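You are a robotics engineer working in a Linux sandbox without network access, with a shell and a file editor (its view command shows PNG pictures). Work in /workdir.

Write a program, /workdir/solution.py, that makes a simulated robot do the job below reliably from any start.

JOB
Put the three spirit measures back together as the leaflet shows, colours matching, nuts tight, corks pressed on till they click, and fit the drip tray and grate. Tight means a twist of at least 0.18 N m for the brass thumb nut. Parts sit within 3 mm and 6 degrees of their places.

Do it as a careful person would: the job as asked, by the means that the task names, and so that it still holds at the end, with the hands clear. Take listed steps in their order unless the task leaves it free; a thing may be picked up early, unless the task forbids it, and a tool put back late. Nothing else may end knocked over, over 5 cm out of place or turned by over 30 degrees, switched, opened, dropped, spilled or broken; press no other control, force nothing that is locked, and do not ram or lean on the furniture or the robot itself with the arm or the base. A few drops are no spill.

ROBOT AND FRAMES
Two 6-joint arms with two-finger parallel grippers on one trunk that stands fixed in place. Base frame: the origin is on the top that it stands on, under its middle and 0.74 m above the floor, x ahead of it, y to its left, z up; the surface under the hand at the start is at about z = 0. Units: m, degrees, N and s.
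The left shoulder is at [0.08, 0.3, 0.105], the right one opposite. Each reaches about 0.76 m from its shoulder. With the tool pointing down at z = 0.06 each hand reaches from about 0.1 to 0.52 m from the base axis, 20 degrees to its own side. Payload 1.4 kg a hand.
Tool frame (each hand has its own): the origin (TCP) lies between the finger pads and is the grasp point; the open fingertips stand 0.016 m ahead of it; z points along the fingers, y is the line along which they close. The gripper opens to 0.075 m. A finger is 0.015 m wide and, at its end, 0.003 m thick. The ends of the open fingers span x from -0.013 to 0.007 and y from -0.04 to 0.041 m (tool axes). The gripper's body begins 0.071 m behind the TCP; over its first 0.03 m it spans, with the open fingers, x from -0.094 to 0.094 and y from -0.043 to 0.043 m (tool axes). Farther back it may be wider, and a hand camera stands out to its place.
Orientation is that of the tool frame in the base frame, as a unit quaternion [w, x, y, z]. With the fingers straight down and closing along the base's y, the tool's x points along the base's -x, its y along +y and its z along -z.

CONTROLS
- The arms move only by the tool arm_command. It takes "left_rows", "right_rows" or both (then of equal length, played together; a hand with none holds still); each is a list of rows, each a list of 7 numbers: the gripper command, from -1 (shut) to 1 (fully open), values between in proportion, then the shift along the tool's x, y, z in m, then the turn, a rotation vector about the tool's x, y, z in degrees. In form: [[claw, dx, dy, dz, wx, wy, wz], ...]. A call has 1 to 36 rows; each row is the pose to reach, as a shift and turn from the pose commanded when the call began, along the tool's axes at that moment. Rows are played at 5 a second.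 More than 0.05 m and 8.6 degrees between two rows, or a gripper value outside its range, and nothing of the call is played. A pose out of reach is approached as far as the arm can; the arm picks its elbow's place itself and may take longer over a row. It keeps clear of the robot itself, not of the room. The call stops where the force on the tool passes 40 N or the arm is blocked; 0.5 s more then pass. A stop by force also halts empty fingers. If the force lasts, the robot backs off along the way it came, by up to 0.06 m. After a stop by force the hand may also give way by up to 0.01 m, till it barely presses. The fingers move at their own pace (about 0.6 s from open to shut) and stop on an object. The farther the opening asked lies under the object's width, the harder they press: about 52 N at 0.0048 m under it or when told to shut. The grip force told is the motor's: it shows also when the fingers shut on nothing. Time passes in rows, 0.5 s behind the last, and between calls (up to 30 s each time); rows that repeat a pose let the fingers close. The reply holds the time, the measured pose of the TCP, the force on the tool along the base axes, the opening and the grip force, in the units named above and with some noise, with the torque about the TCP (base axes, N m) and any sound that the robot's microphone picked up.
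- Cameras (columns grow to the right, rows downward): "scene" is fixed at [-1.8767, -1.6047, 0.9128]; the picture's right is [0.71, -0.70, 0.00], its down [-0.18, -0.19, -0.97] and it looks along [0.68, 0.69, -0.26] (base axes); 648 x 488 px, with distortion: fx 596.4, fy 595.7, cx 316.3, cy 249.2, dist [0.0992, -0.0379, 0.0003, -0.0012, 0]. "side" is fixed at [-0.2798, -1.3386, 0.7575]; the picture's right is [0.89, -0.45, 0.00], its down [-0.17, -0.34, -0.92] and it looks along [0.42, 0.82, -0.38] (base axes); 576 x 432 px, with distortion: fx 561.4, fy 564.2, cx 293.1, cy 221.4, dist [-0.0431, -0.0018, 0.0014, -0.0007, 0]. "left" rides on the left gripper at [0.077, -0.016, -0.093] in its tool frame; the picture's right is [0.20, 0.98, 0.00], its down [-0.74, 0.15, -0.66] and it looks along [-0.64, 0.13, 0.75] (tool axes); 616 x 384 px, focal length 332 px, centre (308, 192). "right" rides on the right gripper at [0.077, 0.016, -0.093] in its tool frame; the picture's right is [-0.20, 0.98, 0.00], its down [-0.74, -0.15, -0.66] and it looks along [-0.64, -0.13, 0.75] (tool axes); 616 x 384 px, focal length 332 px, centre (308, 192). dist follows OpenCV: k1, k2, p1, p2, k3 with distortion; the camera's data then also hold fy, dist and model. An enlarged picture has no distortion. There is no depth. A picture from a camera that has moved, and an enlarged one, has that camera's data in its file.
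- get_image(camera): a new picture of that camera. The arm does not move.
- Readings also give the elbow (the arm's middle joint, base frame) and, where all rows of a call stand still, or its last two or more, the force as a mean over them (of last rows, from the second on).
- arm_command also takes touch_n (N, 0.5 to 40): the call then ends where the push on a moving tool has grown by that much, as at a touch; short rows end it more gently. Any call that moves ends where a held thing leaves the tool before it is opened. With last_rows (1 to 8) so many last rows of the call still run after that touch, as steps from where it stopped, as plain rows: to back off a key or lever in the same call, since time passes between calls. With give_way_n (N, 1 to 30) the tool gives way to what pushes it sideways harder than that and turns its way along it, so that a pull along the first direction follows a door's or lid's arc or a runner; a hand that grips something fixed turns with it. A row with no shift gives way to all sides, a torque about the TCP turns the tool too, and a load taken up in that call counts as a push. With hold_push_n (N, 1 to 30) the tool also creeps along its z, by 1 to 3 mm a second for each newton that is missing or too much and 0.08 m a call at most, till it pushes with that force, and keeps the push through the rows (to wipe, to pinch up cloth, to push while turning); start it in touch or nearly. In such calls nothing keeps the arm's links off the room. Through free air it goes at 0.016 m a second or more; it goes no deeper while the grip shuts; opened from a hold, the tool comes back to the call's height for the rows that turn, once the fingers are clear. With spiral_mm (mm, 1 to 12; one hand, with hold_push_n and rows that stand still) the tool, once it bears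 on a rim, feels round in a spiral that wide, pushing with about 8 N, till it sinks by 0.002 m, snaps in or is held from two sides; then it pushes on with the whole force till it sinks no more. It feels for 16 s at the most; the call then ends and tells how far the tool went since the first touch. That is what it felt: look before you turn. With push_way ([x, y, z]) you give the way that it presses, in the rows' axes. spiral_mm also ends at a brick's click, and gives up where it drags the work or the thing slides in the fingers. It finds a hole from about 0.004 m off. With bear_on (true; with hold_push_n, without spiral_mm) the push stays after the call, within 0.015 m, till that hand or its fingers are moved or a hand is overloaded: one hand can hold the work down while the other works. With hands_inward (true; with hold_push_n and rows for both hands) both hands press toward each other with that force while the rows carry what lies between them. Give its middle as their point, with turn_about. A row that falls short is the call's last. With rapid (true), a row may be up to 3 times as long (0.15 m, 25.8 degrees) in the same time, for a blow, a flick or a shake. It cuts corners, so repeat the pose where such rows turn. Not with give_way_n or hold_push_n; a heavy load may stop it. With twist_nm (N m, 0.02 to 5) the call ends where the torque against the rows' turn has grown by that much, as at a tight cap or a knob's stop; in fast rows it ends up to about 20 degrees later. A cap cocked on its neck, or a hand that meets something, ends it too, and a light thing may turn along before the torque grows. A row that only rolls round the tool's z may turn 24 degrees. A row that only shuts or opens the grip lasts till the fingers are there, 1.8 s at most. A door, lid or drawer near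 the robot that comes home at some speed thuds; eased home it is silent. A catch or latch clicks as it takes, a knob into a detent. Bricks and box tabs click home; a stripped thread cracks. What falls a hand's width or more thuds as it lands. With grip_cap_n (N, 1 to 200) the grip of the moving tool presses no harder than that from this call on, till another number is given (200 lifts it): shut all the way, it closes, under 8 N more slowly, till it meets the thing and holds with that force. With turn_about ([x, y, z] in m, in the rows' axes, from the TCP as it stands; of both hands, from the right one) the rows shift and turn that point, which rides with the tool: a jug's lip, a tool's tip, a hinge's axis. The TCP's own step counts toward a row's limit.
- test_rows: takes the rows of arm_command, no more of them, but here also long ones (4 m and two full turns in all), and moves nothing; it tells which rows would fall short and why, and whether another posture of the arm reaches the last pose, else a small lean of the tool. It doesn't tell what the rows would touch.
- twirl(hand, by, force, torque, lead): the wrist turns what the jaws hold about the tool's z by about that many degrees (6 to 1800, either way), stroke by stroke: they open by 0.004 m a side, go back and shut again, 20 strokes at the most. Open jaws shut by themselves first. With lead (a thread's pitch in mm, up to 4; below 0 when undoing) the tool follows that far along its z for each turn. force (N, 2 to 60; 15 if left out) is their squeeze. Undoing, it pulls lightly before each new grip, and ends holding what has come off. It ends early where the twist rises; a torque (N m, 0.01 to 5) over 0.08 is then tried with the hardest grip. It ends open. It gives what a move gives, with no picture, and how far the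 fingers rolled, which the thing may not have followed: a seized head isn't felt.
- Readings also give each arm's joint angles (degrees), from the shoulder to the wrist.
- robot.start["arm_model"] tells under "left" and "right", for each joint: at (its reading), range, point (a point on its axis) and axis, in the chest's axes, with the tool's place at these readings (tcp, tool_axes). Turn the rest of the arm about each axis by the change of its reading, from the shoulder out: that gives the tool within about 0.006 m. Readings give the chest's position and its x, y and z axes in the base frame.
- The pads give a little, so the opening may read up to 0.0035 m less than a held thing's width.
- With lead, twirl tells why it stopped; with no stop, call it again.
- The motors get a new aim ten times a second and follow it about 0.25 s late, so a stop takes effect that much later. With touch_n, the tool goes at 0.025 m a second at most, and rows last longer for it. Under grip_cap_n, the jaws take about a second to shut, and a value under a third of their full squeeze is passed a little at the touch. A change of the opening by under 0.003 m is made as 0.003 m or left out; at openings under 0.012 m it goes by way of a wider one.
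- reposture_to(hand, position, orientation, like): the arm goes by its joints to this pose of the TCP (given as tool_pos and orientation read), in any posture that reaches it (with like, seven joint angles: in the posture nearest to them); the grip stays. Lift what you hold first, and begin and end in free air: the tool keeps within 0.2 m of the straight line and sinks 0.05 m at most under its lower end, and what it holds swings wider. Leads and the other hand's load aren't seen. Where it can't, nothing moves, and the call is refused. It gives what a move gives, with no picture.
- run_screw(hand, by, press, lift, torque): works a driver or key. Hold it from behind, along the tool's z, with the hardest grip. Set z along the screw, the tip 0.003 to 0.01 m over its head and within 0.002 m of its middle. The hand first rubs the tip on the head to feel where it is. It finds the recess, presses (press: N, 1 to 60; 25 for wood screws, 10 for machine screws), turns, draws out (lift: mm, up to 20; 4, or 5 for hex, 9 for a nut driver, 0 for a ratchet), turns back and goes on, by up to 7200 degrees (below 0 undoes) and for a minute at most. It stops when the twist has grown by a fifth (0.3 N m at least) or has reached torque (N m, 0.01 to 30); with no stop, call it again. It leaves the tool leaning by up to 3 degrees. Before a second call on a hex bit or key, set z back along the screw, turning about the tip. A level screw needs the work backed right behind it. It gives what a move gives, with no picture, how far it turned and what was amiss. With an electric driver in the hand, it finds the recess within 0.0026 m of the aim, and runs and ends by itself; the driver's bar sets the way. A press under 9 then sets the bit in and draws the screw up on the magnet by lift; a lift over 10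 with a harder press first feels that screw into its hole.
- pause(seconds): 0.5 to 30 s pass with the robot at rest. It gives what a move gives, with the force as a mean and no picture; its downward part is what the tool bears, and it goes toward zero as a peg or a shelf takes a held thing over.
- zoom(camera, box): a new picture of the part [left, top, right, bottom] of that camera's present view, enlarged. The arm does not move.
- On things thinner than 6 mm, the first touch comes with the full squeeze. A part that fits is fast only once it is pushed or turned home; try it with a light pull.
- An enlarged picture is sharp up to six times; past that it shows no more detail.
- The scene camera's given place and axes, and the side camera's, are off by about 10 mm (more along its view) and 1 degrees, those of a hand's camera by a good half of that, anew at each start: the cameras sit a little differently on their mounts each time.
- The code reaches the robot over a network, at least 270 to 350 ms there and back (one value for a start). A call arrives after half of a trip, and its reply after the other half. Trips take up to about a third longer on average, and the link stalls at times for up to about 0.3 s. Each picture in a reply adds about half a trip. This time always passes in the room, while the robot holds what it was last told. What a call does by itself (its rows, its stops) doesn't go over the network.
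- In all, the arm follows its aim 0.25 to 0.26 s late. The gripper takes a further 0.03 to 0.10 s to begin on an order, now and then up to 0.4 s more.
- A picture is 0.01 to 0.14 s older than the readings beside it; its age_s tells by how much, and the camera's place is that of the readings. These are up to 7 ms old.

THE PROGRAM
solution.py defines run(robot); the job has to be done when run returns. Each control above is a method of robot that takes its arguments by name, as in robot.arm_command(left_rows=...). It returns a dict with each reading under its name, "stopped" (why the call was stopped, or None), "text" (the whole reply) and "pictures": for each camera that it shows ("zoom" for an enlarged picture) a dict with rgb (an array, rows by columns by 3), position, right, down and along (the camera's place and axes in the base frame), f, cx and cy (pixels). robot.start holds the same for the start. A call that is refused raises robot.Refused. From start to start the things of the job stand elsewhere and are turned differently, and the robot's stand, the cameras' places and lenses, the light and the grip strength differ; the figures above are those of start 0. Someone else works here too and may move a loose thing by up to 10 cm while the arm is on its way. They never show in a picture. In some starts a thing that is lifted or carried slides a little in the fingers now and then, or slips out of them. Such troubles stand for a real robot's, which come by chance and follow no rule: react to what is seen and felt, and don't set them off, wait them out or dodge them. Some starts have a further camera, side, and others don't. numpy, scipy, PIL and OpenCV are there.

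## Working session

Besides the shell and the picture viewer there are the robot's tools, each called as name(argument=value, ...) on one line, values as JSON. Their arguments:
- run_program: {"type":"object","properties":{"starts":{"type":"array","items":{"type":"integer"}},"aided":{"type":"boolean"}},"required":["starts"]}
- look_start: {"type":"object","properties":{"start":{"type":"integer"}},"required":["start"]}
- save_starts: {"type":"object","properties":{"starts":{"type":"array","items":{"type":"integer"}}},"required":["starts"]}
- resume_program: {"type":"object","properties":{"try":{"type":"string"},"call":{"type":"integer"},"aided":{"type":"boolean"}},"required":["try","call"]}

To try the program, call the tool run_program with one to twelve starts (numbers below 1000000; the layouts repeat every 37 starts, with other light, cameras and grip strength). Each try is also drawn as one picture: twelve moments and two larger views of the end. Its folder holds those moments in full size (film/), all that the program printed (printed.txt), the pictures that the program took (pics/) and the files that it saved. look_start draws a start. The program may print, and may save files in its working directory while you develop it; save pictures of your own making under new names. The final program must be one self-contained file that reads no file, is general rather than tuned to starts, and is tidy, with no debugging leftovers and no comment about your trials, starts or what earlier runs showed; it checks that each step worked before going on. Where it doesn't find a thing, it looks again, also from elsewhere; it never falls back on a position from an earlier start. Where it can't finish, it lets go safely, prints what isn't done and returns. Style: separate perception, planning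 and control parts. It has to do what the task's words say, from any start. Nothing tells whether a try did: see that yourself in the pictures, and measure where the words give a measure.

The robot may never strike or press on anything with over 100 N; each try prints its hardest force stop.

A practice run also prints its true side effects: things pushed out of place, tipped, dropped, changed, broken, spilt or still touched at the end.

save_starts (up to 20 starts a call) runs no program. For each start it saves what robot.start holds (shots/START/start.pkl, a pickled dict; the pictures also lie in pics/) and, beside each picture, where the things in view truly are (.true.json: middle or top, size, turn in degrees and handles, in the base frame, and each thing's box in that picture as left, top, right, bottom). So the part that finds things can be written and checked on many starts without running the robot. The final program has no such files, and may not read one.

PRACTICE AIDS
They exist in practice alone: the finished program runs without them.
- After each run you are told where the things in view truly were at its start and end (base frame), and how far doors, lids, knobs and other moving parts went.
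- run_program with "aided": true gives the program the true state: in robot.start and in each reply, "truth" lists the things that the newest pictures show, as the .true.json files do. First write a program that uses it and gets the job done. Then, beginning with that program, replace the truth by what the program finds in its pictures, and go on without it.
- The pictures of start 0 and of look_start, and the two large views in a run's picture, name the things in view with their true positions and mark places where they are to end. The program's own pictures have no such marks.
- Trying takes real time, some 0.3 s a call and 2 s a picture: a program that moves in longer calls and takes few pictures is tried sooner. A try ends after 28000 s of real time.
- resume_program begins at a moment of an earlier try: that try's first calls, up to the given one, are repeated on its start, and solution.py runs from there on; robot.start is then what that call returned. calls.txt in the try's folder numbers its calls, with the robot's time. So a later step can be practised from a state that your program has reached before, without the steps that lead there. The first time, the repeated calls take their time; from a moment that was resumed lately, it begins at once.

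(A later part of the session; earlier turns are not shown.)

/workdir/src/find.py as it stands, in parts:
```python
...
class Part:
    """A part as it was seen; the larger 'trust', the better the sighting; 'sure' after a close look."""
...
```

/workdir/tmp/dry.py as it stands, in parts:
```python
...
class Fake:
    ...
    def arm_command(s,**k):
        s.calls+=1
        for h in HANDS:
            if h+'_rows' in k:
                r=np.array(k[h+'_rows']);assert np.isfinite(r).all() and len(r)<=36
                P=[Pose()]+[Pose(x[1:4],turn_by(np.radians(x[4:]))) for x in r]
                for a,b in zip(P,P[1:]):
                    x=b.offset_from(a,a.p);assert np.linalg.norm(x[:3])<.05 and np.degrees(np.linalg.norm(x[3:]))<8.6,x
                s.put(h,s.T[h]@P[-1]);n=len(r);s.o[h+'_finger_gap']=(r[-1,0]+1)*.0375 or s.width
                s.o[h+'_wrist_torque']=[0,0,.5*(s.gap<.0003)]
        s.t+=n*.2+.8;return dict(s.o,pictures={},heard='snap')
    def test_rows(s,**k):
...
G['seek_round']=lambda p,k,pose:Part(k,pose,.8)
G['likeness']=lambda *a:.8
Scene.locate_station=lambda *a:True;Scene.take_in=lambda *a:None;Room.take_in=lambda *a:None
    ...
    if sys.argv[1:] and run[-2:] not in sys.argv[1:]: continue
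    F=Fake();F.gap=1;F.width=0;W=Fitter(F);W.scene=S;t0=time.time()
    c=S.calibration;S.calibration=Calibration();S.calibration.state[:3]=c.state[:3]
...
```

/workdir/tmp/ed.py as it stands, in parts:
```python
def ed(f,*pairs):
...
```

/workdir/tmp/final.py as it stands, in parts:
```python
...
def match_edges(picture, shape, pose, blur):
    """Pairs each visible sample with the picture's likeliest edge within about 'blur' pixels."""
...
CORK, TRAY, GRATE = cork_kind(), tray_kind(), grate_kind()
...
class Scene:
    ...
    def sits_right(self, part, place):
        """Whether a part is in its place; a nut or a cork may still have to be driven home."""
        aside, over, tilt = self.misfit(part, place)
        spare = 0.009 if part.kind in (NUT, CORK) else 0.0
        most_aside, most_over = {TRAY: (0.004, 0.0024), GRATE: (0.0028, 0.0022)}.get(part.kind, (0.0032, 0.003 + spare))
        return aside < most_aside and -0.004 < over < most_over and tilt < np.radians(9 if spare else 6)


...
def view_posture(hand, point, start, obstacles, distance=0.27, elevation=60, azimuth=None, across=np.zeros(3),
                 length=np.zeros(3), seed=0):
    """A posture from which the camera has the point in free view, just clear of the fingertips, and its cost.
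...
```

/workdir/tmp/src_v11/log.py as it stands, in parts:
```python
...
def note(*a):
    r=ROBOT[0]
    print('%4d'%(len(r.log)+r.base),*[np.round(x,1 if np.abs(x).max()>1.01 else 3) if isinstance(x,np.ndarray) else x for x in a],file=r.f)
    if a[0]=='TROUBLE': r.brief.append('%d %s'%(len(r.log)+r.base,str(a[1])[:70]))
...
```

```bash
cd /workdir; grep -n "pixels," src/track.py; grep -n "pixels" src/track.py | sed -n 8,30p; cd tmp; python3 - <<'E'
s=open('dry.py').read()
s=s.replace("s.t+=n*.2+.8;return","s.t+=n*.2+.8;s.o['time_s']=s.t/2;return")
s=s.replace("G['likeness']=","G['seek_along']=lambda ps,k,pose,*a:Part(k,pose,.8)\nG['likeness']=")
s=s.replace("W.scene=S;","W.scene=S;S.wrong_top=np.zeros(3);")
s=s.replace(".5*(s.gap<.0003)",".5*(s.gap<.0003)*(not os.environ.get('TO') or W.scene.wrong_top.any() or len(W.done)>8)")
open('dry2.py','w').write(s)
E
cd ..; ./build.sh; cd tmp; (OMP_NUM_THREADS=1 TO=1 timeout 100 python3 dry2.py 03 > d1.txt 2>&1 &) ; (OMP_NUM_THREADS=1 timeout 100 python3 dry2.py 24 > d2.txt 2>&1 &); cd ..; cat src/work.py; sed -n 225,300p src/look.py; grep -n "def seek_along" -A22 src/find.py; nproc
```

```text
122:        xy = (np.asarray(pixels, float) - self.centre) / self.f
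125:    def on_level(self, pixels, z):
129:    def shows(self, pixels, border=3):
132:        u, v = np.clip(pixels, 0, self.size - 1).round().astype(int).T
164:    def edge_strength(self, pixels, normals, reach):
236:    index, points, pixels, normals = picture.view_of(shape, pose)
238:        return index, points, pixels, normals, np.zeros(0), np.zeros(0)
240:    strength = picture.edge_strength(pixels, normals, reach)
246:    return index, points, pixels, normals, np.where(odds[best] > 0, offsets[best], 0), odds[best]
293:            index, points, pixels, normals, offsets, odds = match_edges(picture, shape, pose, width)
132:        u, v = np.clip(pixels, 0, self.size - 1).round().astype(int).T
140:            pixels = np.clip(self.centre + self.f * local[:, :2] / local[:, 2:], -2e4, 2e4)
141:            hull = cv2.convexHull(pixels.round().astype(np.int32))
160:    def sample(self, image, pixels):
161:        pixels = pixels.astype(np.float32)
162:        return cv2.remap(image, pixels[..., 0], pixels[..., 1], cv2.INTER_LINEAR, borderMode=cv2.BORDER_REPLICATE)
164:    def edge_strength(self, pixels, normals, reach):
167:        line = pixels[:, None] + steps * normals[:, None]
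188:        """The visible edge samples of a shape: indices, points, pixels and unit normals in the picture."""
192:        pixels = self.project(points)
193:        index = np.flatnonzero(self.shows(pixels) & ((points - self.camera.p) @ self.camera.R[:, 2] > 0.02))
195:        tangents = unit(self.project(points[index] + 1e-4 * shape.rows[index, 3:6] @ pose.R.T) - pixels[index])
196:        return index, points[index], pixels[index], tangents[:, ::-1] * (1, -1)
235:    """Pairs each visible sample with the picture's likeliest edge within about 'blur' pixels."""
236:    index, points, pixels, normals = picture.view_of(shape, pose)
238:        return index, points, pixels, normals, np.zeros(0), np.zeros(0)
240:    strength = picture.edge_strength(pixels, normals, reach)
246:    return index, points, pixels, normals, np.where(odds[best] > 0, offsets[best], 0), odds[best]
293:            index, points, pixels, normals, offsets, odds = match_edges(picture, shape, pose, width)
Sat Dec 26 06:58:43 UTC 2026


# ---------------------------------------------------------------- control: the job

ATTEMPTS, TIME_LIMIT = 16, 3250                         # for each step; for the job (s)
NUT_SQUEEZE, TWIST_STOP, TIGHT = 50, 0.25, 0.32         # N, N m, N m
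MOST_SLOW_STROKES = 10  # with a nut down on its head
CAUGHT = 0.0035         # a part that stays this far above where it is lowered to has met something
RUBBING = ((0.005, 0), (0.006, 0.005), (0.006, -0.005), (0.008, 0))     # to and fro, and aside (m)
CORK_FORCES, CLICKS = np.arange(4, 33, 2), ('snap', 'click')


class Fitter(Scout):
    """Fits the parts in the leaflet's order."""

    def __init__(self, robot):
        super().__init__(robot)
        self.done, self.troubled, self.origins = [], False, []      # origins: where the held part lay before
        self.tried = {hand: [] for hand in HANDS}       # the grips of the present step

    # -- picking up and laying down

    def approach(self, part, place):
        """Plans a pick and brings the open hand over the part; if the robot will not go there, another. Returns it, or None."""
        for _ in range(ATTEMPTS):
            move = plan_move(self.scene, part, place, self.tried)
            if move is None:
                break
            note('move', part.kind.name, move.hand, 'cost', round(move.cost, 2), 'lean', np.degrees(lean_of(move.grasp)).round(), move.relay and move.relay.p, move.cramped and round(float(slant_of(part.pose @ move.grasp)), 2))
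            arm, tool = self.use(move.hand), part.pose @ move.grasp
            self.tried[arm.hand].append(tool)
            try:
                arm.go(arm.posture_for(backed(tool, STAND_OFF)), self.obstacles(), part.kind.width_in(move.grasp) + FINGER_ROOM,
                       [backed(tool, 0.03), tool, tool.raised(move.lift)])
                return move
            except Barred:
                self.free(arm)
        return None

    def grip(self, part, move):
        """Looks at the part once more and closes the fingers on it."""
        scene, arm, kind = self.scene, self.arm, part.kind
        width = float(kind.width_in(move.grasp))
        picture, loose = arm.picture(part.middle, span_for(kind) + 0.025), part in scene.loose
        if not kind.round:
            seen = seek_long([picture], kind, part.pose, LONG_RESTING if loose else LONG_LEFT / 2, 0.018)
        elif not loose:
            seen = fit_part(picture, kind, part.pose, 0.018)
        else:
            seen = seek_round(picture, kind, part.pose)
            if seen.trust < 0.55:
                seen = max(seen, seek_round(scene.without_station(picture), kind, part.pose), key=lambda part: part.trust)
        note('take', kind.name, arm.hand, (seen.middle - part.middle) * 1000, round(seen.trust, 2))
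        if seen.trust > 0.45:
            part.pose = seen.at_rest().pose
        elif loose and self.obstacles(without=part).in_view(part.middle, arm.eye[None], 0.03)[0] > 0.003:
            raise Trouble(f'the {kind.name} is no longer there')
        tool = part.pose @ move.grasp
        arm.slide(backed(tool, 0.03))
        arm.settle(backed(tool, 0.03), 0.002)
        arm.slide(tool.raised(0.004))
        arm.settle(tool.raised(0.004), 0.001, 3)
        arm.slide(tool, 0.02)
        if arm.pose.p[2] > tool.p[2] + 0.009:
            raise Trouble(f'the fingers do not get down round the {kind.name}')
        arm.relax()
        arm.set_opening(0, grip_cap_n=kind.squeeze)
        note('gripped', arm.gap, arm.reply[arm.hand + '_grip_force'], arm.pose.offset_from(tool, tool.p)[:3] * 1000)
        if not max(0.0008, width - 0.006) < arm.gap < width + 0.004 + 0.015 * slant_of(tool):
            raise Missed(f'the fingers did not close on the {kind.name}')
        off_middle = (arm.pose.inv() @ tool.p)[1]
        arm.held = arm.taken = Part(kind, Pose((0, -off_middle, 0)) @ arm.pose.inv() @ part.pose)

    def let_go(self, **exceptions):
        arm = self.arm
        arm.relax()
        arm.set_opening(max(arm.gap, arm.held.kind.width_in(arm.held.pose.inv())) + RELEASE_ROOM, grip_cap_n=200)
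        arm.held = None
        self.retreat(**exceptions)

    def lay_down(self, poses):
        """Lays the held part on the table in one of the poses."""
        arm = self.use(self.arm.hand)
        obstacles = self.obstacles()
        tool = plan_laying(arm.hand, arm.held, poses, obstacles)
        if tool is None:
            tool = plan_laying(arm.hand, arm.taken, self.origins + poses, obstacles)
        if tool is None:
            raise Trouble(f'there is no place to lay the {arm.held.kind.name}')
        arm.go(arm.posture_for(tool.raised(LIFT)), obstacles, onward=[tool])
        arm.slide(tool.raised(0.012))
        arm.slide(tool.raised(-0.008), 0.02, touch_n=6)
        part = arm.carried.at_rest()
        note('laid', (arm.pose.p - tool.p) * 1000)
        self.scene.loose.append(part)
        self.let_go(without=part)

    def tip_over(self, part):
        """Pushes a long part that stands on its edge back onto its foot."""
        hand, tools = plan_tipping(self.scene, part)
        if hand is None:
            raise Trouble(f'neither hand can tip the {part.kind.name} back')
        arm = self.use(hand)
        arm.go(arm.posture_for(tools[0]), self.obstacles(), FULL_OPENING)
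        planned = part.pose.raised(part.kind.half_size[0] - part.middle[2])
        seen = seek_long([arm.picture()], part.kind, planned, LONG_RESTING)
        shift = (seen.middle - planned @ part.kind.middle) * (seen.trust > 0.3)
        note('tip', shift * 1000, round(seen.trust, 2))
        arm.set_opening(0)
        for tool in tools[1:]:
            arm.slide(tool.shifted(shift), 0.04)
        self.scene.loose.remove(part)
        self.look_for_fallen(part)

    def fetch(self, kind, place):
        """Takes such a part from the table in a way that lets it be fitted, if need be by laying it down between."""
        scene, awkward = self.scene, []
        for _ in range(6):
            part = self.find(kind, awkward)
            if not kind.round and not part.upright:
                self.tip_over(part)
                continue
            move = self.approach(part, place)
            if move is None:
                awkward.append(part)
                if not scene.missing([kind]) and len(awkward) == len(scene.candidates(kind)):
                    break
                continue
            self.grip(part, move)
            scene.loose.remove(part)
            self.origins = [part.pose.raised(-(part.pose @ kind.hull)[:, 2].min())] * (not scene.on_station(part.middle))
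            self.arm.slide(self.arm.pose.raised(move.lift), 0.1)
            if move.cramped:
                self.retreat()
            else:
                self.see_held()
            if move.relay is None:
                return
            self.lay_down([move.relay])
        raise Trouble(f'neither hand can get a useful grip on the {kind.name}')

    def retake(self, part, place):
        """Takes hold of a part that has not gone down into its place."""
        level = Part(part.kind, Pose(R=turn_between(part.pose.R[:, 2], UP) @ part.pose.R))
        level.pose = level.pose.shifted(part.middle - level.middle)
        move = self.approach(level, place)
        if move is None:
            raise Trouble(f'neither hand can get at the {part.kind.name}')
        note('retake')
        try:
            self.grip(level, move)
        except Missed:
            if part.trust < 0.55:
                self.scene.fitted.remove((part.kind, place))
            raise
        self.scene.fitted.remove((part.kind, place))
        self.arm.slide(self.arm.pose.raised(0.01))
        self.see_held()

    # -- putting a held part in its place

    def bring(self, place):
        """Carries the held part to where its way in begins, and measures it against the station."""
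        arm, kind, station = self.arm, self.arm.held.kind, self.scene.station
        grasp = Pose.stack([arm.held.pose.inv()])
        cost = fitting_strain(arm.hand, kind, place, grasp, station, self.obstacles(bare=place))[:, 0]
        note('bring', round(cost.min(), 1))
        if not np.isfinite(cost.min()):
            raise Trouble(f'the {kind.name} sits too badly in the fingers')
        start, *onward = (tools_for(kind, pose, grasp)[cost.argmin(), 0] for pose in way_in(arm.hand, kind, place, station))
        arm.go(arm.posture_for(start), self.obstacles(), onward=onward)
        if kind in TUBES.values():
            self.see_held()
        else:
            self.sight(place, (ROD_TOP[place] - goal_of(kind, place).p[2]) if kind.round else 0)
        if kind is RING or not kind.round:
            self.reach(self.tool_for(way_in(arm.hand, kind, place, self.scene.station)[1]), place)
        if not kind.round:
            self.sight(place, 0)
            before, under = (self.tool_for(pose) for pose in way_in(arm.hand, kind, place, self.scene.station)[1:3])
            arm.settle(before, 0.0015)
            self.reach(under, place)
            note('under', arm.pose.offset_from(under, under.p)[:3] * 1000)

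    def reach(self, tool, place):
        """Slides the held part on at its place, unless it sits so askew that the arm would strike something."""
        arm = self.arm
        if self.obstacles(bare=place).clearance(arm.hand, arm.posture_for(tool), hand_balls(arm.hand, arm.gap))[0] < -0.004:
            raise Trouble(f'the {arm.held.kind.name} sits too badly in the fingers')
        arm.slide(tool)

    def tool_for(self, goal):
        """The tool's pose that brings the held part to the goal, with the least turn its symmetries allow."""
        now, held = self.arm.carried.pose, self.arm.held
        if held.kind.round:
            R = turn_between(now.R[:, 2], goal.R[:, 2]) @ now.R
        else:
            R = max((goal @ held.kind.symmetries).R, key=lambda R: np.trace(R.T @ now.R))
        return Pose(goal.p, R) @ held.pose.inv()

    def aim(self, place, height):
        """The tool's pose with the held part that high over its place."""
        return self.tool_for(self.scene.goal(self.arm.held.kind, place).raised(height))

    def height(self, place):
        return self.arm.carried.pose.p[2] - goal_of(self.arm.held.kind, place).p[2]

    def lowest_hold(self, place):
        """How far over its place the held part is when the hand can follow it no farther down the rod."""
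        arm, kind = self.arm, self.arm.held.kind
        heights = np.arange(0, ROD_TOP[place] - goal_of(kind, place).p[2], 0.002)
        tools = Pose.stack([self.aim(place, height) for height in heights])
        gaps = self.obstacles(bare=place).clearance(arm.hand, inverse(arm.hand, tools.p, tools.R),
                                                    hand_balls(arm.hand, kind.width + RELEASE_ROOM))
        return heights[np.flatnonzero(np.r_[True, gaps[:-5] < 0.008])[-1]]

    def rub(self, place, stroke, aside):
        """Rubs the held part lightly to and fro on the rim that it has met, while it drifts aside and back."""
        arm, tool, steps = self.arm, self.aim(place, self.height(place)), np.arange(1, 19)[:, None]
        across = unit(tool.R[:, 1] * (1, 1, 0))
        shifts = stroke * np.sin(steps * np.pi / 3) * np.cross(across, UP) + aside * np.sin(steps * np.pi / 18) * across
        arm.trace([tool.shifted(shift) for shift in shifts], [(-1.5 * UP, arm.held.pose.p)] * len(steps))

    def nestle(self, place, rim, end):
        """Works a long part down between its guides, from that height over its place to 'end'.

        One corner goes down first and is pushed against the guide at that end; then the front edge goes down and
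        is pushed against the guides in front; then the back edge goes down. The grate's legs need the front only."""
        arm, kind = self.arm, self.arm.held.kind
        stages, spare = (NESTLING[4:], 0.008) if end > 0 else (NESTLING, 0.006 if kind is TRAY else 0.0045)
        stage = plan_nestling(self.scene, kind, place, self.aim(place, 0), spare)
        over, under = (stage(stages[0], height)[0] for height in (rim + 0.003, end - 0.005 * (end == 0)))
        self.reach(over, place)
        arm.settle(over, 0.0015, 3)
        arm.slide(under, 0.02)
        landed = arm.pose.p[2] - stage(stages[0], 0)[0].p[2]
        rows = [stage(values, landed - 0.0015) for before, after in zip(stages, stages[1:]) for values in np.linspace(before, after, 5)[1:]]
        note('  landed', round(landed * 1000, 1), truth_of(arm))
        arm.trace([row[0] for row in rows], [row[1:] for row in rows])
        note('  nestled', round(self.height(place) * 1000, 1), truth_of(arm))
        if kind is GRATE and end == 0:
            self.sight(place, 0)
            note('  seated', self.scene.offset(arm.carried, place).p * 1000, np.array(self.scene.misfit(arm.carried, place)) * (1000, 1000, 57.3))
< truncated lines 274-394 >
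...T_REST / PITCH / STROKE_STEP / len(stroke))):
            if count % 4 == 1 or gap < 0.002:
                at = swing(at, view)
                gap = self.nut_gap(place, gap)
            slow = gap < 0.0012
            first, last = (max(0, middle - 17), min(len(stroke) - 1, middle + 17)) if slow else (0, len(stroke) - 1)
            swing(at, first)
            arm.settle(tools()[first], 0.002, 2)
            arm.set_opening(0, grip_cap_n=NUT_SQUEEZE)
            if abs(arm.gap - NUT.width) > 0.006:
                raise Missed(f'the fingers did not close on the nut on the {place} rod')
            tight = self.turn_nut(tools()[first:last + 1], 1 if slow else 3)
            note('turned', count, 'gap', round(gap * 1000, 1), 'twist', arm.twist, arm.gap, arm.force)
            arm.set_opening(opening)
            at = int(np.argmax([np.trace(tool.R.T @ arm.pose.R) for tool in tools()]))
            gap = max(0.0, gap - (at - first) * STROKE_STEP / (2 * np.pi) * PITCH)
            slow_strokes += slow
            if tight or slow_strokes > MOST_SLOW_STROKES:
                at = swing(at, view)
                gap = self.nut_gap(place, gap)
                if gap < 0.001:
                    self.retreat(bare=place)
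                    return tight
        raise Trouble(f'the nut on the {place} rod does not go down')

    def turn_over(self, place):
        """Takes a nut that has not caught the thread off its rod and stands it on its edge, to go on the other way up."""
        scene = self.scene
        self.retake(Part(NUT, scene.goal(NUT, place)), place)
        self.arm.slide(self.aim(place, rims_of(NUT, place)[0][0] + 0.014))
        self.lay_down(free_poses(scene, NUT, self.obstacles(), NUT.rests[1:]))
        scene.wrong_top = scene.loose[-1].pose.R[:, 2]

    def press(self, place):
        """Presses the cork down with the shut fingertips, harder and harder, until it has clicked."""
        scene = self.scene
        hand, tool = plan_press(scene, place)
        if hand is None:
            raise Trouble(f'neither hand can press the cork on the {place} rod')
        arm = self.use(hand)

        def over(height):
            return (scene.goal(CORK, place) @ tool).raised(CORK.height + height)

        arm.go(arm.posture_for(over(0.025)), self.obstacles(), 0.004, [over(-0.006)])
        scene.locate_station([arm.picture()], scene.goal(CORK, place).p)
        arm.slide(over(0.008))
        arm.settle(over(0.008))
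        arm.slide(over(-0.002), 0.02)
        for force in CORK_FORCES:
            clicked = any(sound in arm.heard for sound in CLICKS)
            posture = arm.posture_for(over(max(arm.pose.p[2] - over(0).p[2], -0.006) - 0.001))
            arm.follow([posture + yielding(hand, posture, -force * UP)], 0.5)
            note('  push', force, round((arm.pose.p[2] - over(0).p[2]) * 1000, 1), arm.pose.offset_from(over(0), over(0).p)[:2] * 1000, arm.force, arm.heard)
            if clicked and force >= 16 or arm.pose.p[2] < over(-0.014).p[2]:
                break
        arm.follow([posture], 0.5)
        arm.slide(over(0.025))

    # -- when things go wrong

    def look_for_fallen(self, part):
        self.scene.fallen.add(part.kind)
        self.scene.dismissed = []
        self.look_at(part.middle * (1, 1, 0))

    def is_at(self, part, place):
        """Whether a part is round its rod, or over the plate and under the spouts."""
        aside, over, _ = self.scene.misfit(part, place)
        if part.kind.round:
            return aside < 0.016 and part.pose.p[2] < ROD_TOP[place] + 0.002
        return aside < 0.03 and over < 0.03

    def free(self, arm):
        """After a move that fell short: marks the posture, gets away from it and makes sure of the command."""
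        if arm.refused is not None:
            obstacles = self.obstacles(arm)
            obstacles.bar(arm.hand, arm.refused, arm.balls)
            arm.make_room(obstacles)
            arm.fix_command()
            arm.refused = None

    def recover(self, place):
        """Makes the hand that was at work empty and free again."""
        scene, arm = self.scene, self.arm
        if arm.held is None and arm.opening == 0:
            arm.set_opening(arm.gap + RELEASE_ROOM, grip_cap_n=200)
        if arm.held is None or not self.is_at(arm.carried, place):
            self.free(self.other)
            self.free(arm)
        if arm.held is None:
            self.retreat()
            return
        part, kind = arm.carried, arm.held.kind
        lost = arm.gap < max(0.0008, kind.width_in(arm.held.pose.inv()) - 0.007) or 'left the tool' in arm.reply['text']
        if self.is_at(part, place) or lost and scene.misfit(part, place)[0] < 0.07:
            if (kind, place) not in scene.fitted:
                scene.fitted.append((kind, place))
            self.let_go(bare=place)
        elif lost:
            arm.held = None
            self.look_for_fallen(part)
        else:
            self.lay_down(free_poses(scene, kind, self.obstacles(), kind.rests if kind is CORK else kind.rests[:1]))

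    def persist(self, attempt, place=None):
        """Repeats an attempt until it tells of success."""
        reason = 'it did not succeed'
        for _ in range(ATTEMPTS):
            if self.arm.time > TIME_LIMIT:
                raise Trouble('the job has taken too long')
            try:
                if self.troubled:
                    self.recover(place)
                    self.troubled = False
                if attempt():
                    return
            except Trouble as trouble:
                note('TROUBLE', trouble)
                print(f'At {self.arm.time:.0f} s {trouble}.')
                reason, self.troubled = trouble, True
        raise Trouble(reason)

    # -- the whole job

    def advance(self, kind, place):
        """Does what comes next for a part, and tells whether it is finished."""
        if not self.fit(kind, place):
            return False
        if kind is NUT and not self.tighten(place):
            self.turn_over(place)
            return False
        if kind is CORK and not any(sound in arm.heard for arm in self.arms.values() for sound in CLICKS):
            self.press(place)
            return False
        return True

    def work(self):
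        if self.scene.room is None:
            for arm in self.arms.values():
                self.rise(arm)
            self.persist(lambda: self.survey() or True)
            for hand in HANDS[::-1]:
                self.persist(lambda: self.calibrate(hand) or True)
            for kind in TUBES.values():
                if self.scene.missing([kind]):
                    self.persist(lambda: self.find(kind))
            keep(self, 'survey')
        for kind, place in STEPS[len(self.done):]:
            self.persist(lambda: self.advance(kind, place), place)
            self.done.append((kind, place))
            self.tried, self.scene.barred = ({hand: [] for hand in HANDS} for _ in range(2))
            keep(self, f'{kind.name} {place}')

    def set_down(self):
        """Lowers the held part until it meets something, and lets go of it there."""
        arm = self.arm
        for _ in range(8):
            if arm.slide(arm.pose.raised(-0.04), 0.025, touch_n=6):
                break
        self.let_go()

    def finish(self):
        """Leaves the hands empty and clear of the work, as far as that can be done."""
        place = STEPS[min(len(self.done), len(STEPS) - 1)][1]
        for action in (lambda: (self.arm.held or self.troubled) and self.recover(place), lambda: self.arm.held and self.set_down(),
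                       lambda: self.park(self.other), lambda: self.park(self.arm)):
            try:
                action()
            except Trouble as trouble:
                print(f'While clearing the hands: {trouble}.')


def run(robot):
    fitter = Fitter(robot)
    try:
        fitter.work()
        print('All parts are fitted, the nuts are tight and the corks have clicked.')
    except Trouble as trouble:
        left = ', '.join(f'{kind.name} ({place})' for kind, place in STEPS[len(fitter.done):])
        print(f'Stopped, because {trouble}. Not done: {left}.')
    fitter.finish()
        if not self.other.parked:
            self.see_from_aside(close, point)

    def see_from_aside(self, close, point):
        """Measures the held part with both cameras: the watching one tells how far it is from the other."""
        arm, part = self.arm, self.arm.carried
        side = self.side_picture(part.middle, span_for(part.kind) + 0.04)
        located = self.scene.locate_station([side.without(part.pose @ part.kind.hull, grow=0.002)], point)
        self.scene.correct([side, close])
        part, sight, spread = arm.carried, unit(part.middle - arm.eye), np.diag([0.0015] * 3 + [0.03] * 3) ** 2
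        spread[:3, :3] += 0.006 ** 2 * np.outer(sight, sight)
        seen = fit_part(side, part.kind, part.pose, 0.012, spread, (0,) if part.kind.round else (0, -1.5, 1.5), [close])
        x = seen.pose.offset_from(part.pose, part.middle); note('  aside', x[:3] * 1000, np.degrees(x[3:]), round(seen.trust, 2), located)
        if located and seen.trust > 0.4:
            arm.held = Part(part.kind, arm.pose.inv() @ seen.pose)

    def picture_of_place(self, kind, place, height=0.0, span=None, aside=False):
        """A close picture of a part's place. Its camera is corrected by what shows of the station round the part."""
        scene, goal = self.scene, self.scene.goal(kind, place)
        picture = (self.side_picture if aside else self.arm.picture)(goal.raised(height) @ kind.middle, span or span_for(kind) + 0.04)
        scene.locate_station([picture.without(np.vstack([goal @ kind.hull, goal.raised(height) @ kind.hull]), grow=0.002)], goal.p)
        scene.correct([picture])
        return picture

    def looks_at_round(self, kind, place):
        """Yields the part that was left at its place, as it shows from where the hands are and then from elsewhere."""
        scene, height, highest = self.scene, NUT_REST * (kind is NUT), rims_of(kind, place)[0][0] + 0.012
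        pictures = [self.picture_of_place(kind, place, height, aside=aside) for aside in (True, False)[int(self.other.parked):]]
        yield fit_part(pictures[0], kind, scene.goal(kind, place).raised(height), 0.012, SEATED, others=pictures[1:])
        for hand, turn in itertools.product((self.arm.hand, self.other.hand), (0.6, -0.6)):
            self.use(hand)
            if self.view_from(scene.goal(kind, place).raised(highest / 2) @ kind.middle, 0.2, 35, turn):
                picture = self.picture_of_place(kind, place, highest / 2, span_for(kind) + 0.04 + highest)
                yield seek_over(picture, kind, scene.goal(kind, place), highest)

    def looks_at_long(self, kind, place):
        """Yields the long part that was left at its place, each time from two views of all of it and of its ends."""
        scene, earlier = self.scene, []
        for hand, (turn, elevation) in itertools.product((self.arm.hand, self.other.hand), ((0.6, 42), (-0.4, 72))):
            arm, goal = self.use(hand), scene.goal(kind, place)
            if self.view_from(goal @ kind.middle, 0.22, elevation, turn, goal.R[:, 1]):
                pictures = [arm.picture()] + [arm.picture(goal @ (0, y, 0.01), 0.1) for y in (0.08, -0.08)]
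                scene.locate_station([picture.without(goal @ TRAY.hull, grow=0.001) for picture in pictures], goal.p)
                scene.correct(pictures)
                if earlier:
                    yield seek_along(pictures + earlier, kind, scene.goal(kind, place))
                earlier = pictures

    def examine(self, kind, place):
        """The part that was left at its place, as it sits there, or None. It takes two clear looks to find fault."""
        scene, seen = self.scene, []
        for look, part in enumerate((self.looks_at_round if kind.round else self.looks_at_long)(kind, place)):
            note('check', kind.name, place, np.array(scene.misfit(part, place)) * (1000, 1000, 57.3), scene.offset(part, place).p * 1000, round(part.trust, 2))
            if part.trust > 0.5 and scene.sits_right(part, place):
                return part
            seen += [part] * bool(scene.misfit(part, place)[1] > -0.004)
            if look > 0 and sum(part.trust > 0.55 for part in seen) > 1:
                break
        return max((part for part in seen if part.trust > 0.4), key=lambda part: part.trust, default=None)

    def nut_gap(self, place, guess):
        """How far the nut is over its head."""
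        picture, spread = self.picture_of_place(NUT, place, guess, 0.06), [0.002, 0.002, 0.004, 0.02, 0.02, 0.02]
        goals = [self.scene.goal(kind, place) for kind in (NUT, HEADS[place])]
        nut = fit_part(picture, NUT, goals[0].raised(guess), 0.007, spread)
        head = fit_part(picture.without(nut.pose @ NUT.hull), HEADS[place], goals[1], 0.006, spread)
        note('  gap', np.array([(nut.pose.p - goals[0].p)[2], (head.pose.p - goals[1].p)[2]]) * 1000, round(nut.trust, 2), round(head.trust, 2))
        if nut.trust < 0.35:
            raise Trouble(f'the nut does not show on the {place} rod')
        return (nut.pose.p - goals[0].p)[2] - (head.pose.p - goals[1].p)[2] * (head.trust > 0.35)
179:def seek_along(pictures, kind, goal):
180-    """The long part that has been left at its goal, or has been pushed along and rides on what is at its end."""
181-    part = seek_long(pictures, kind, goal, LONG_LEFT, 0.03)
182-    if part.trust > 0.55:
183-        return part
184-    others = [seek_long(pictures, kind, goal @ Pose((0, y, 0.006)), LONG_LEFT * (1, 1.5, 1, 2, 1, 2), 0.03) for y in (-0.04, 0.04)]
185-    return max([part] + others, key=lambda option: option.trust - 0.1 * (option is not part))
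186-
187-
188-def identify(picture, part, kinds):
189-    """Of those kinds, the one that explains a close picture of a spotted part best, with its pose."""
190-    def attempts(kind, rest):
191-        if not kind.round:
192-            poses = [resting(rest, part.middle, heading_of(part.length) + turn) for turn in (np.pi / 2, -np.pi / 2)]
193-            return [seek_long([picture], kind, pose, LONG_RESTING) for pose in poses[:1 if rest is kind.rests[0] else 2]]
194-        lying = abs(rest.R[2, 2]) < 0.5
195-        return [fit_part(picture, kind, resting(rest, part.middle, yaw), 0.02 + kind.height / 4, turns=range(-40, 41, 10) if lying else (0,))
196-                for yaw in np.arange(4 if lying else 1) * np.pi / 2]
197-
198-    options = [option for kind in kinds for option in attempts(kind, kind.rests[kind is CORK])]
199-    if max(option.trust for option in options) < 0.72:
200-        options += [option for kind in kinds for rest in kind.rests if rest is not kind.rests[kind is CORK]
201-                    for option in attempts(kind, rest)]
2
```

```bash
cd /workdir; sed -n 274,394p src/work.py; sed -n 285,305p src/track.py; sed -n 106,126p src/look.py; cat tmp/d1.txt tmp/d2.txt; grep -n "def renew_command" -B1 -A22 src/arm.py; grep -n "renew_command" src/*.py
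```

```text
                return self.nestle(place, rim, end)
            tool = self.aim(place, rim + 0.003)
            self.reach(tool, place)
            arm.settle(tool)
            note('enter', round(rim * 1000, 1), arm.pose.offset_from(tool, tool.p)[:3] * 1000, np.degrees(arm.pose.offset_from(tool, tool.p)[3:]))
            if self.descend(place, max(end, self.lowest_hold(place)) if kind is FLOAT else end):
                if end > 0.002 or kind is CORK:
                    return
                self.sight(place, 0)
                note('seated', np.array(self.scene.misfit(arm.carried, place)) * (1000, 1000, 57.3), self.scene.offset(arm.carried, place).p * 1000)
                if self.scene.misfit(arm.carried, place)[1] < end + 0.003:
                    return
        if self.height(place) > rim - 0.006:
            arm.slide(self.aim(place, rim + 0.006))
        raise Trouble(f'the {kind.name} does not go down into its place')

    def put_on(self, place):
        """Lowers the held part into its place, past those rims that still lie below it."""
        rims = rims_of(self.arm.held.kind, place)
        for arm in self.arms.values():
            arm.heard = ''
        if self.height(place) > rims[0][0] + 0.07 and not self.descend(place, rims[0][0] + 0.06):
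            raise Trouble(f'the {self.arm.held.kind.name} does not go over the rod')
        for rim, end in rims:
            if self.height(place) > rim - 0.005 or rim == rims[-1][0]:
                self.enter(place, rim, end)

    def fit(self, kind, place):
        """One go at fitting a part, or at checking one that has been left at its place. Tells whether it sits right."""
        scene = self.scene
        if (kind, place) not in scene.fitted:
            try:
                self.fetch(kind, place)
            except NotFound:
                scene.fitted.append((kind, place))      # it may have fallen into its place
                raise
            self.bring(place)
        else:
            part = self.examine(kind, place)
            if part is None:
                scene.fitted.remove((kind, place))
                self.look_for_fallen(Part(kind, scene.goal(kind, place)))
                return False
            if scene.sits_right(part, place):
                return True
            self.retake(part, place)
        self.put_on(place)
        scene.fitted.append((kind, place))
        self.let_go(bare=place)
        return False

    # -- nuts and corks

    def turn_nut(self, tools, stride):
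        """One stroke with the nut in the fingers. Tells whether the twist rose to what counts as tight."""
        arm, at = self.arm, 0
        while at < len(tools) - 1:
            if not arm.trace(tools[at + stride::stride] + tools[-1:], twist_nm=TWIST_STOP):
                break
            at = max(at, int(np.argmax([np.trace(tool.R.T @ arm.pose.R) for tool in tools])))
            for at in range(at + 1, min(at + 7, len(tools))):
                arm.trace([tools[at]])
                note('  twist', at, arm.twist, arm.gap)
                if arm.twist > TIGHT:
                    return True
        return arm.twist > TIGHT

    def tighten(self, place):
        """Screws the nut down stroke by stroke, slowly toward the end, and lets go once it is tight.

        Tells whether it came tight; if not, it spins on its head."""
        hand, stroke = plan_stroke(self.scene, place)
        if len(stroke) < 8:
            raise Trouble(f'neither hand can turn the nut on the {place} rod')
        arm, gap, middle, opening = self.use(hand), NUT_REST / 2, len(stroke) // 2, NUT.width + RELEASE_ROOM
        view = clear_view_in(self.scene, place, hand, stroke)
        note('strokes', hand, len(stroke) * 2.5, np.degrees(lean_of(stroke[0])).round(), view, middle)

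        def tools(spare=0.0):
            return list((self.scene.goal(NUT, place) @ stroke).raised(max(gap - 0.001, 0.004) + spare))

        def swing(start, end):
            if start != end:
                arm.trace([tools(0.0015)[i] for i in (*range(start, end, 3 if end > start else -3), end, end)])
            return end

        arm.go(arm.posture_for(backed(tools(0.003)[view], 0.04)), self.obstacles(), opening,
               tools()[view::-6] + tools()[::6] + tools()[-1:])
        gap, at, slow_strokes = self.nut_gap(place, gap), view, 0
        arm.slide(tools(0.0015)[view])
        for count in range(int(3 * 2 * np.pi * NUT_REST / PITCH / STROKE_STEP / len(stroke))):
            if count % 4 == 1 or gap < 0.002:
                at = swing(at, view)
                gap = self.nut_gap(place, gap)
            slow = gap < 0.0012
            first, last = (max(0, middle - 17), min(len(stroke) - 1, middle + 17)) if slow else (0, len(stroke) - 1)
            swing(at, first)
            arm.settle(tools()[first], 0.002, 2)
            arm.set_opening(0, grip_cap_n=NUT_SQUEEZE)
            if abs(arm.gap - NUT.width) > 0.006:
                raise Missed(f'the fingers did not close on the nut on the {place} rod')
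            tight = self.turn_nut(tools()[first:last + 1], 1 if slow else 3)
            note('turned', count, 'gap', round(gap * 1000, 1), 'twist', arm.twist, arm.gap, arm.force)
            arm.set_opening(opening)
            at = int(np.argmax([np.trace(tool.R.T @ arm.pose.R) for tool in tools()]))
            gap = max(0.0, gap - (at - first) * STROKE_STEP / (2 * np.pi) * PITCH)
            slow_strokes += slow
            if tight or slow_strokes > MOST_SLOW_STROKES:
                at = swing(at, view)
                gap = self.nut_gap(place, gap)
                if gap < 0.001:
                    self.retreat(bare=place)
                    return tight
        raise Trouble(f'the nut on the {place} rod does not go down')

    def turn_over(self, place):
        """Takes a nut that has not caught the thread off its rod and stands it on its edge, to go on the other way up."""
        scene = self.scene
        self.retake(Part(NUT, scene.goal(NUT, place)), place)
        self.arm.slide(self.aim(place, rims_of(NUT, place)[0][0] + 0.014))
        self.lay_down(free_poses(scene, NUT, self.obstacles(), NUT.rests[1:]))
def refine(pictures, shape, pose, guess, covariance, pivot, blur):
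    """Draws the shape's edges from that pose onto those of the pictures, minding the guess and its covariance."""
    prior = np.linalg.inv(covariance)
    for share in (1, 1, 0.7, 0.5, 0.35, 0.25, 0.15, 0, 0, 0):
        information, pull, found, total, count = np.zeros((6, 6)), np.zeros(6), 0.0, 1e-9, 0
        for picture in pictures:
            pixel = np.linalg.norm(pose @ shape.rows[:, :3].mean(0) - picture.camera.p) / picture.f
            width = max(share * blur / pixel, 0.00025 / pixel, 1.0)
            index, points, pixels, normals, offsets, odds = match_edges(picture, shape, pose, width)
            local = picture.camera.inv() @ points
            slope = np.c_[normals, -(normals * local[:, :2]).sum(1) / local[:, 2]] * picture.f / local[:, 2:]
            slope = slope @ picture.camera.R.T
            jacobian = np.c_[slope, np.cross(points - pivot, slope)]
            weight = odds * shape.rows[index, 7]
            information += jacobian.T @ (jacobian * weight[:, None]) / (2 * width) ** 2
            pull += jacobian.T @ (weight * offsets) / (2 * width) ** 2
            found, total, count = found + weight.sum(), total + shape.rows[index, 7].sum(), count + len(index)
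        step = np.linalg.solve(information + prior, pull - prior @ pose.offset_from(guess, pivot))
        pose = pose.nudged(step, pivot)
    return Fit(pose, pivot, information, found / total, count)
        """Brings the camera to see a point from that far and high, if it can.

        It looks from the arm's side, or from the station's front for a thing of some length, turned by so much."""
        arm, obstacles = self.arm, self.obstacles()
        side = -self.scene.station.R[:, 0] if length.any() else ARM_BASE[arm.hand] - point
        posture, cost = view_posture(arm.hand, point, arm.posture, obstacles, distance, elevation, heading_of(side) + turn, length=length)
        note('view', arm.hand, turn, round(cost, 1))
        if posture is not None:
            arm.go(posture, obstacles, FULL_OPENING)
        return posture is not None

    def watch(self, point, elevation):
        """Brings the other hand's camera to see a point across the working hand's line of sight, if it can."""
        watcher, obstacles = self.other, self.obstacles(self.other)
        if watcher.parked:
            posture, cost = view_posture(watcher.hand, point, watcher.posture, obstacles, 0.28, elevation, across=unit(self.arm.eye - point))
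            note('watch', round(cost, 1))
            if posture is not None:
                watcher.go(posture, obstacles, FULL_OPENING)
                self.scene.locate_station([self.side_picture(point)], point)

165-
166:    def renew_command(self, obstacles, tolerance):
167-        """Fixes the command if it has drifted off the tool and the arm has room. Tells whether it did."""
168-        if not self.adrift and np.linalg.norm(self.read_pose().p - self.commanded.p) < tolerance:
169-            return False
170-        if joint_room(self.reading) < 1.5 or obstacles.gaps(self.hand, self.posture[None], self.balls)[1][0] < 0.015:
171-            return False
172-        try:
173-            self.fix_command()
174-        except Trouble:
175-            return False
176-        return True
177-
178-    def as_rows(self, poses, unwind=False):
179-        claw, steps = 2 * self.opening / FULL_OPENING - 1, self.commanded.inv() @ Pose.stack(poses)
180-        turns = unwound(turn_of(steps.R)) if unwind else turn_of(steps.R)
181-        return {self.hand + '_rows': np.c_[np.full(len(poses), claw), steps.p, np.degrees(turns)].tolist()}
182-
183-    def play(self, poses, **options):
184-        """Commands the poses, given as readings, row by row. Tells whether a touch or twist that was asked for ended it."""
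185-        poses = in_short_steps(self.commanded, poses)
186-        for first in range(0, len(poses), MOST_ROWS):
187-            batch, leaning = poses[first:first + MOST_ROWS], 'leant on' in self.reply['text']
188-            self.call('arm_command', **self.as_rows(batch), **options)
src/arm.py:166:    def renew_command(self, obstacles, tolerance):
src/arm.py:240:        self.renew_command(obstacles, 0.005)
src/arm.py:250:                if self.renew_command(obstacles, 0.007):
```

```bash
cd /workdir/tmp; python3 - <<'E'
from ed import ed
ed('track','            index, points, pixels, normals, offsets, odds = match_edges(picture, shape, pose, width)','            index, points, _, normals, offsets, odds = match_edges(picture, shape, pose, width)')
ed('look',"posture, cost = view_posture(arm.hand","posture, _ = view_posture(arm.hand","        note('view', arm.hand, turn, round(cost, 1))\n","",
"posture, cost = view_posture(watcher.hand","posture, _ = view_posture(watcher.hand","            note('watch', round(cost, 1))\n","",
"            if part.trust > 0.5 and scene.sits_right(part, place):\n","            if kind is GRATE and part.trust < 0.57 and scene.sits_right(part, place):\n                continue        # its bars match as poorly as that when it lies a few bars off\n            if part.trust > 0.5 and scene.sits_right(part, place):\n")
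E
cd ..; python3 final.py 130; sleep 45; cat tmp/d1.txt tmp/d2.txt; sed -n 150,164p src/arm.py; sed -n 228,262p src/arm.py
```

```text
undefined set()
3048 [(120, 83), (125, 47), (130, 20), (135, 4)]
407             local, weights = (picture.camera.inv() @ points).T[:, None].astype(np.float32), shape.rows[index, 7].astype(np.float32)
634     profile = [(0.015, 0), (0.015, 0.002), (0.0152, 0.004), (0.0152, 0.0075), (0.02145, 0.0075), (0.02145, 0.0194), (0.0209, 0.02)]
948     pixels = picture.project(pose @ (kind.hull + grow * unit(kind.hull - kind.middle) + grow * np.sign(kind.hull) * (not kind.round)))
1001     others = [seek_long(pictures, kind, goal @ Pose((0, y, 0.006)), LONG_LEFT * (1, 1.5, 1, 2, 1, 2), 0.03) for y in (-0.04, 0.04)]
1012         return [fit_part(picture, kind, resting(rest, part.middle, yaw), 0.02 + kind.height / 4, turns=range(-40, 41, 10) if lying else (0,))
1080             options += [fit_part(picture, kind, resting_at(picture, pixel, kind, kind.rests[1], yaw), 0.03, turns=range(-25, 26, 10))
1162         part.trust *= picture.shows(picture.project(part.pose @ part.kind.cells)).mean() * lies_free(picture, part.kind, part.pose)
1172             found.append(best(picture, [seek_long([picture], kind, pose, LONG_RESTING * (1, 2, 1, 1, 1, 2), 0.03) for pose in poses]))
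1336         return sorted(parts, key=lambda part: (part.kind is not kind, 0.5 * np.linalg.norm(part.middle - self.station.p) - part.trust))
1457         return np.minimum((self.body.distance(centres) - radii).min(1), own_clearance(hand, q, centres[:, :len(balls)], balls[:, 3]))
1580     things.add_box(station, np.subtract(PLATE_LOW, (0, 0, 0.01)), (*PLATE_HIGH[:2], PLATE_HIGH[2] if bare == 'front' else RIB_TOP))
1702     return sum(1.5 * np.exp(-(np.linalg.norm(tools.p - tool.p, axis=-1) / 0.04) ** 2 - (3 - (tools.R * tool.R).sum((-2, -1))) / 0.15)
1812         cost = strain(hand, stages, obstacles, 0.0) + strain(hand, stages[:1], obstacles, FULL_OPENING) + lean ** 2 + (tools.R[:, :, 0] @ up) ** 2
1881             options.append((obstacles.clearance(hand, q, balls, 0.02).clip(None, 0.006).mean() - 0.001 * upward, tool.shifted(way)))
2348         posture, _ = view_posture(arm.hand, point, arm.posture, obstacles, distance, elevation, heading_of(side) + turn, length=length)
2357             posture, _ = view_posture(watcher.hand, point, watcher.posture, obstacles, 0.28, elevation, across=unit(self.arm.eye - point))
2475         picture = (self.side_picture if aside else self.arm.picture)(goal.raised(height) @ kind.middle, span or span_for(kind) + 0.04)
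2476         scene.locate_station([picture.without(np.vstack([goal @ kind.hull, goal.raised(height) @ kind.hull]), grow=0.002)], goal.p)
2754         rows = [stage(values, landed - 0.0015) for before, after in zip(stages, stages[1:]) for values in np.linspace(before, after, 5)[1:]]
3032         for action in (lambda: (self.arm.held or self.troubled) and self.recover(place), lambda: self.arm.held and self.set_down(),
    def call(self, name, **arguments):
        before = self.reading
        try:
            self.reply = getattr(self.robot, name)(**arguments)
        except self.robot.Refused as refusal:
            raise Trouble(f'a call was refused: {refusal}') from refusal
        self.heard += str(self.reply.get('heard', ''))
        self.calibration.moved(self.hand, travel(before, self.reading))

    def fix_command(self):
        """Makes the commanded pose a known one. Only for free air."""
        present = self.read_pose()
        self.call('reposture_to', hand=self.hand, position=self.reply[self.hand + '_tool_pos'],
                  orientation=self.reply[self.hand + '_orientation'], like=self.reply[self.hand + '_joint angles'])
        self.commanded, self.adrift = present, False
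            escape = next((posture for posture in escapes if self.first_barred([posture]) is None), None)
            note('escape', len(escapes), escape is not None, obstacles.clearance(self.hand, self.posture, self.balls) * 1000)
            if escape is None:
                return
            self.follow([escape], 0.5)
            if obstacles.clearance(self.hand, escape, self.balls)[0] > 0.02:
                return

    def go(self, posture, obstacles, opening=None, onward=()):
        """Moves round the obstacles to the posture, where the fingers are to have that opening.

        It sets out only if the robot would also go on from there through the onward poses."""
        self.renew_command(obstacles, 0.005)
        wanted = self.opening if opening is None else opening
        if wanted < self.opening - 0.002:
            self.set_opening(wanted)
        for _ in range(3):
            paths = (plan_path(self.hand, self.posture, posture, obstacles, self.balls, margin) for margin in PATH_MARGINS)
            path = next(filter(None, paths), None)
            barred = self.posture if path is None else self.first_barred(path[1:], onward)
            if barred is None:
                self.follow(path[1:])
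                if self.renew_command(obstacles, 0.007):
                    self.follow([posture])
                if wanted > self.opening + 0.002:
                    self.set_opening(wanted)
                return
            if path is not None:
                note('barred', self.hand, np.degrees(barred), np.ravel(obstacles.gaps(self.hand, barred[None], self.balls)) * 1000, round(travel(barred, posture), 3))
                obstacles.bar(self.hand, barred, self.balls)
            if travel(barred, posture) < travel(barred, self.posture):
                break
            if path is None and obstacles.clearance(self.hand, self.posture, self.balls)[0] > 0.03:
                break
            self.make_room(obstacles)
```

```bash
cd /workdir; sleep 20; cat tmp/d1.txt tmp/d2.txt; pgrep -fa dry2; sed -n 188,215p src/arm.py; grep -n "def follow" -A16 src/arm.py; ls; ls runs 2>/dev/null | tail -3; free -m
```

```text
26985 timeout 100 python3 dry2.py 03
26987 timeout 100 python3 dry2.py 24
            self.call('arm_command', **self.as_rows(batch), **options)
            miss, why = self.read_pose().offset_from(batch[-1], batch[-1].p), self.reply['stopped']
            short = self.fell_short and np.linalg.norm(miss * np.repeat((1, 0.1), 3)) > 0.009
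            self.commanded = self.read_pose() if why or short else batch[-1]
            self.adrift = self.adrift or self.fell_short or bool(why)
            if short:
                self.refused = self.posture
                raise Barred(f'the {self.hand} arm fell short')
            if why and 'left the tool' not in why and options.keys() & {'touch_n', 'twist_nm'}:
                return True
            if why:
                raise Trouble(f'the {self.hand} arm was held up: {why}')
            if 'leant on' in self.reply['text'] and not leaning:
                raise Trouble(f'the {self.hand} arm touched something')
        return False

    def readings_through(self, corners, pace=1.0):
        """One reading for each row of a move by the joints, from the present command through the postures."""
        start = inverse(self.hand, self.commanded.p, self.commanded.R)
        start = start if joint_room(start) > -1 else self.reading
        return rows_along(self.hand, np.array([start] + [self.reading_for(q) for q in corners]), pace)

    def follow(self, corners, pace=1.0):
        self.play(list(forward(self.hand, self.readings_through(corners, pace))))

    def first_barred(self, corners, onward=()):
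        """Asks the robot about a move through the postures and on through the poses: where it would fall short, or None."""
        readings = np.array([*self.readings_through(corners), *(self.reading_for(self.posture_for(pose)) for pose in onward)])
210:    def follow(self, corners, pace=1.0):
211-        self.play(list(forward(self.hand, self.readings_through(corners, pace))))
212-
213-    def first_barred(self, corners, onward=()):
214-        """Asks the robot about a move through the postures and on through the poses: where it would fall short, or None."""
215-        readings = np.array([*self.readings_through(corners), *(self.reading_for(self.posture_for(pose)) for pose in onward)])
216-        readings = readings[np.unique(np.linspace(0, len(readings) - 1, MOST_ROWS).round().astype(int))]
217-        rows = self.as_rows(list(forward(self.hand, readings)), unwind=True)
218-        try:
219-            short = first_short_row(self.robot.test_rows(**rows)['text'])
220-        except self.robot.Refused:
221-            return None
222-        return None if short is None else readings[short] + self.calibration.stray(self.hand, readings[short])
223-
224-    def make_room(self, obstacles):
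225-        """Edges away from whatever hems the arm in."""
226-        for _ in range(3):
__pycache__
build.sh
devlib.py
fake.py
final.py
lst.py
mont.py
pics
runs
shots
solution.py
src
start0
tmp
039_start67
039_start77
039_start99
               total        used        free      shared  buff/cache   available
Mem:            3987         648        2722          13         898        3338
Swap:              0           0           0
```

```bash
cd /workdir; for d in runs/03[3-9]_*; do echo "$d $(stat -c '%w %y' $d | cut -c12-19,47-55) $(wc -l < $d/calls.txt 2>/dev/null) $(ls $d/pics 2>/dev/null| wc -l)"; done; cat tmp/d1.txt tmp/d2.txt; pgrep -fa dry2
```

```text
runs/033_start45 17:53:12 19:04:04 1467 664
runs/033_start47 17:52:43 19:01:06 1386 650
runs/033_start48 17:53:14 18:02:28 168 114
runs/033_start49 17:52:06 18:30:28 867 472
runs/033_start50 17:52:07 18:21:16 642 466
runs/033_start51 17:52:43 18:58:17 1467 654
runs/033_start52 17:52:06 19:01:42 1445 664
runs/033_start53 17:52:07 18:58:36 1362 634
runs/033_start54 17:52:38 19:05:28 1474 658
runs/033_start55 17:52:44 19:10:10 1622 712
runs/034_start37 19:34:27 19:59:14 470 144
runs/034_start41 19:34:26 19:49:39 235 84
runs/034_start44 19:34:24 19:57:58 462 148
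runs/034_start46 19:34:53 20:00:07 489 140
runs/034_start51 19:34:51 19:57:47 491 160
runs/034_start53 19:34:26 20:00:04 498 150
runs/035_start20 20:04:08 20:58:50 1059 504
runs/035_start21 20:04:00 20:46:45 779 380
runs/035_start22 20:04:48 21:03:03 1247 578
runs/035_start23 20:04:52 21:07:23 1370 592
runs/035_start24 20:03:21 21:17:16 1511 728
runs/035_start25 20:04:46 20:26:33 409 272
runs/035_start26 20:04:03 20:19:50 324 242
runs/035_start27 20:03:13 21:13:48 1434 626
runs/035_start28 20:04:39 20:31:40 536 356
runs/035_start29 20:04:03 20:04:26 3 8
runs/035_start30 20:03:19 21:16:28 1528 894
runs/035_start31 20:03:13 21:18:47 1487 642
runs/036_start0 21:24:38 21:48:43 1014 8
runs/038_start40 22:33:16 22:56:36 639 280
runs/038_start62 22:33:17 22:40:26 169 88
runs/038_start63 22:33:09 22:47:01 409 176
runs/038_start66 22:33:16 22:37:54 107 60
runs/039_start100 23:06:38 00:27:33 1835 790
runs/039_start103 23:06:41 06:52:41 4847 1656
runs/039_start37 23:06:17 00:24:41 1516 628
runs/039_start38 23:06:42 23:09:56 56 40
runs/039_start39 23:05:33 00:13:13 1554 632
runs/039_start41 23:06:12 00:22:36 1492 592
runs/039_start42 23:05:31 00:09:41 1436 590
runs/039_start44 23:05:25 00:15:17 1580 636
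runs/039_start61 23:06:15 00:30:50 1734 750
runs/039_start67 23:06:15 00:27:07 1500 608
runs/039_start77 23:05:33 00:15:45 1543 608
runs/039_start99 23:06:43 23:32:51 423 234
```

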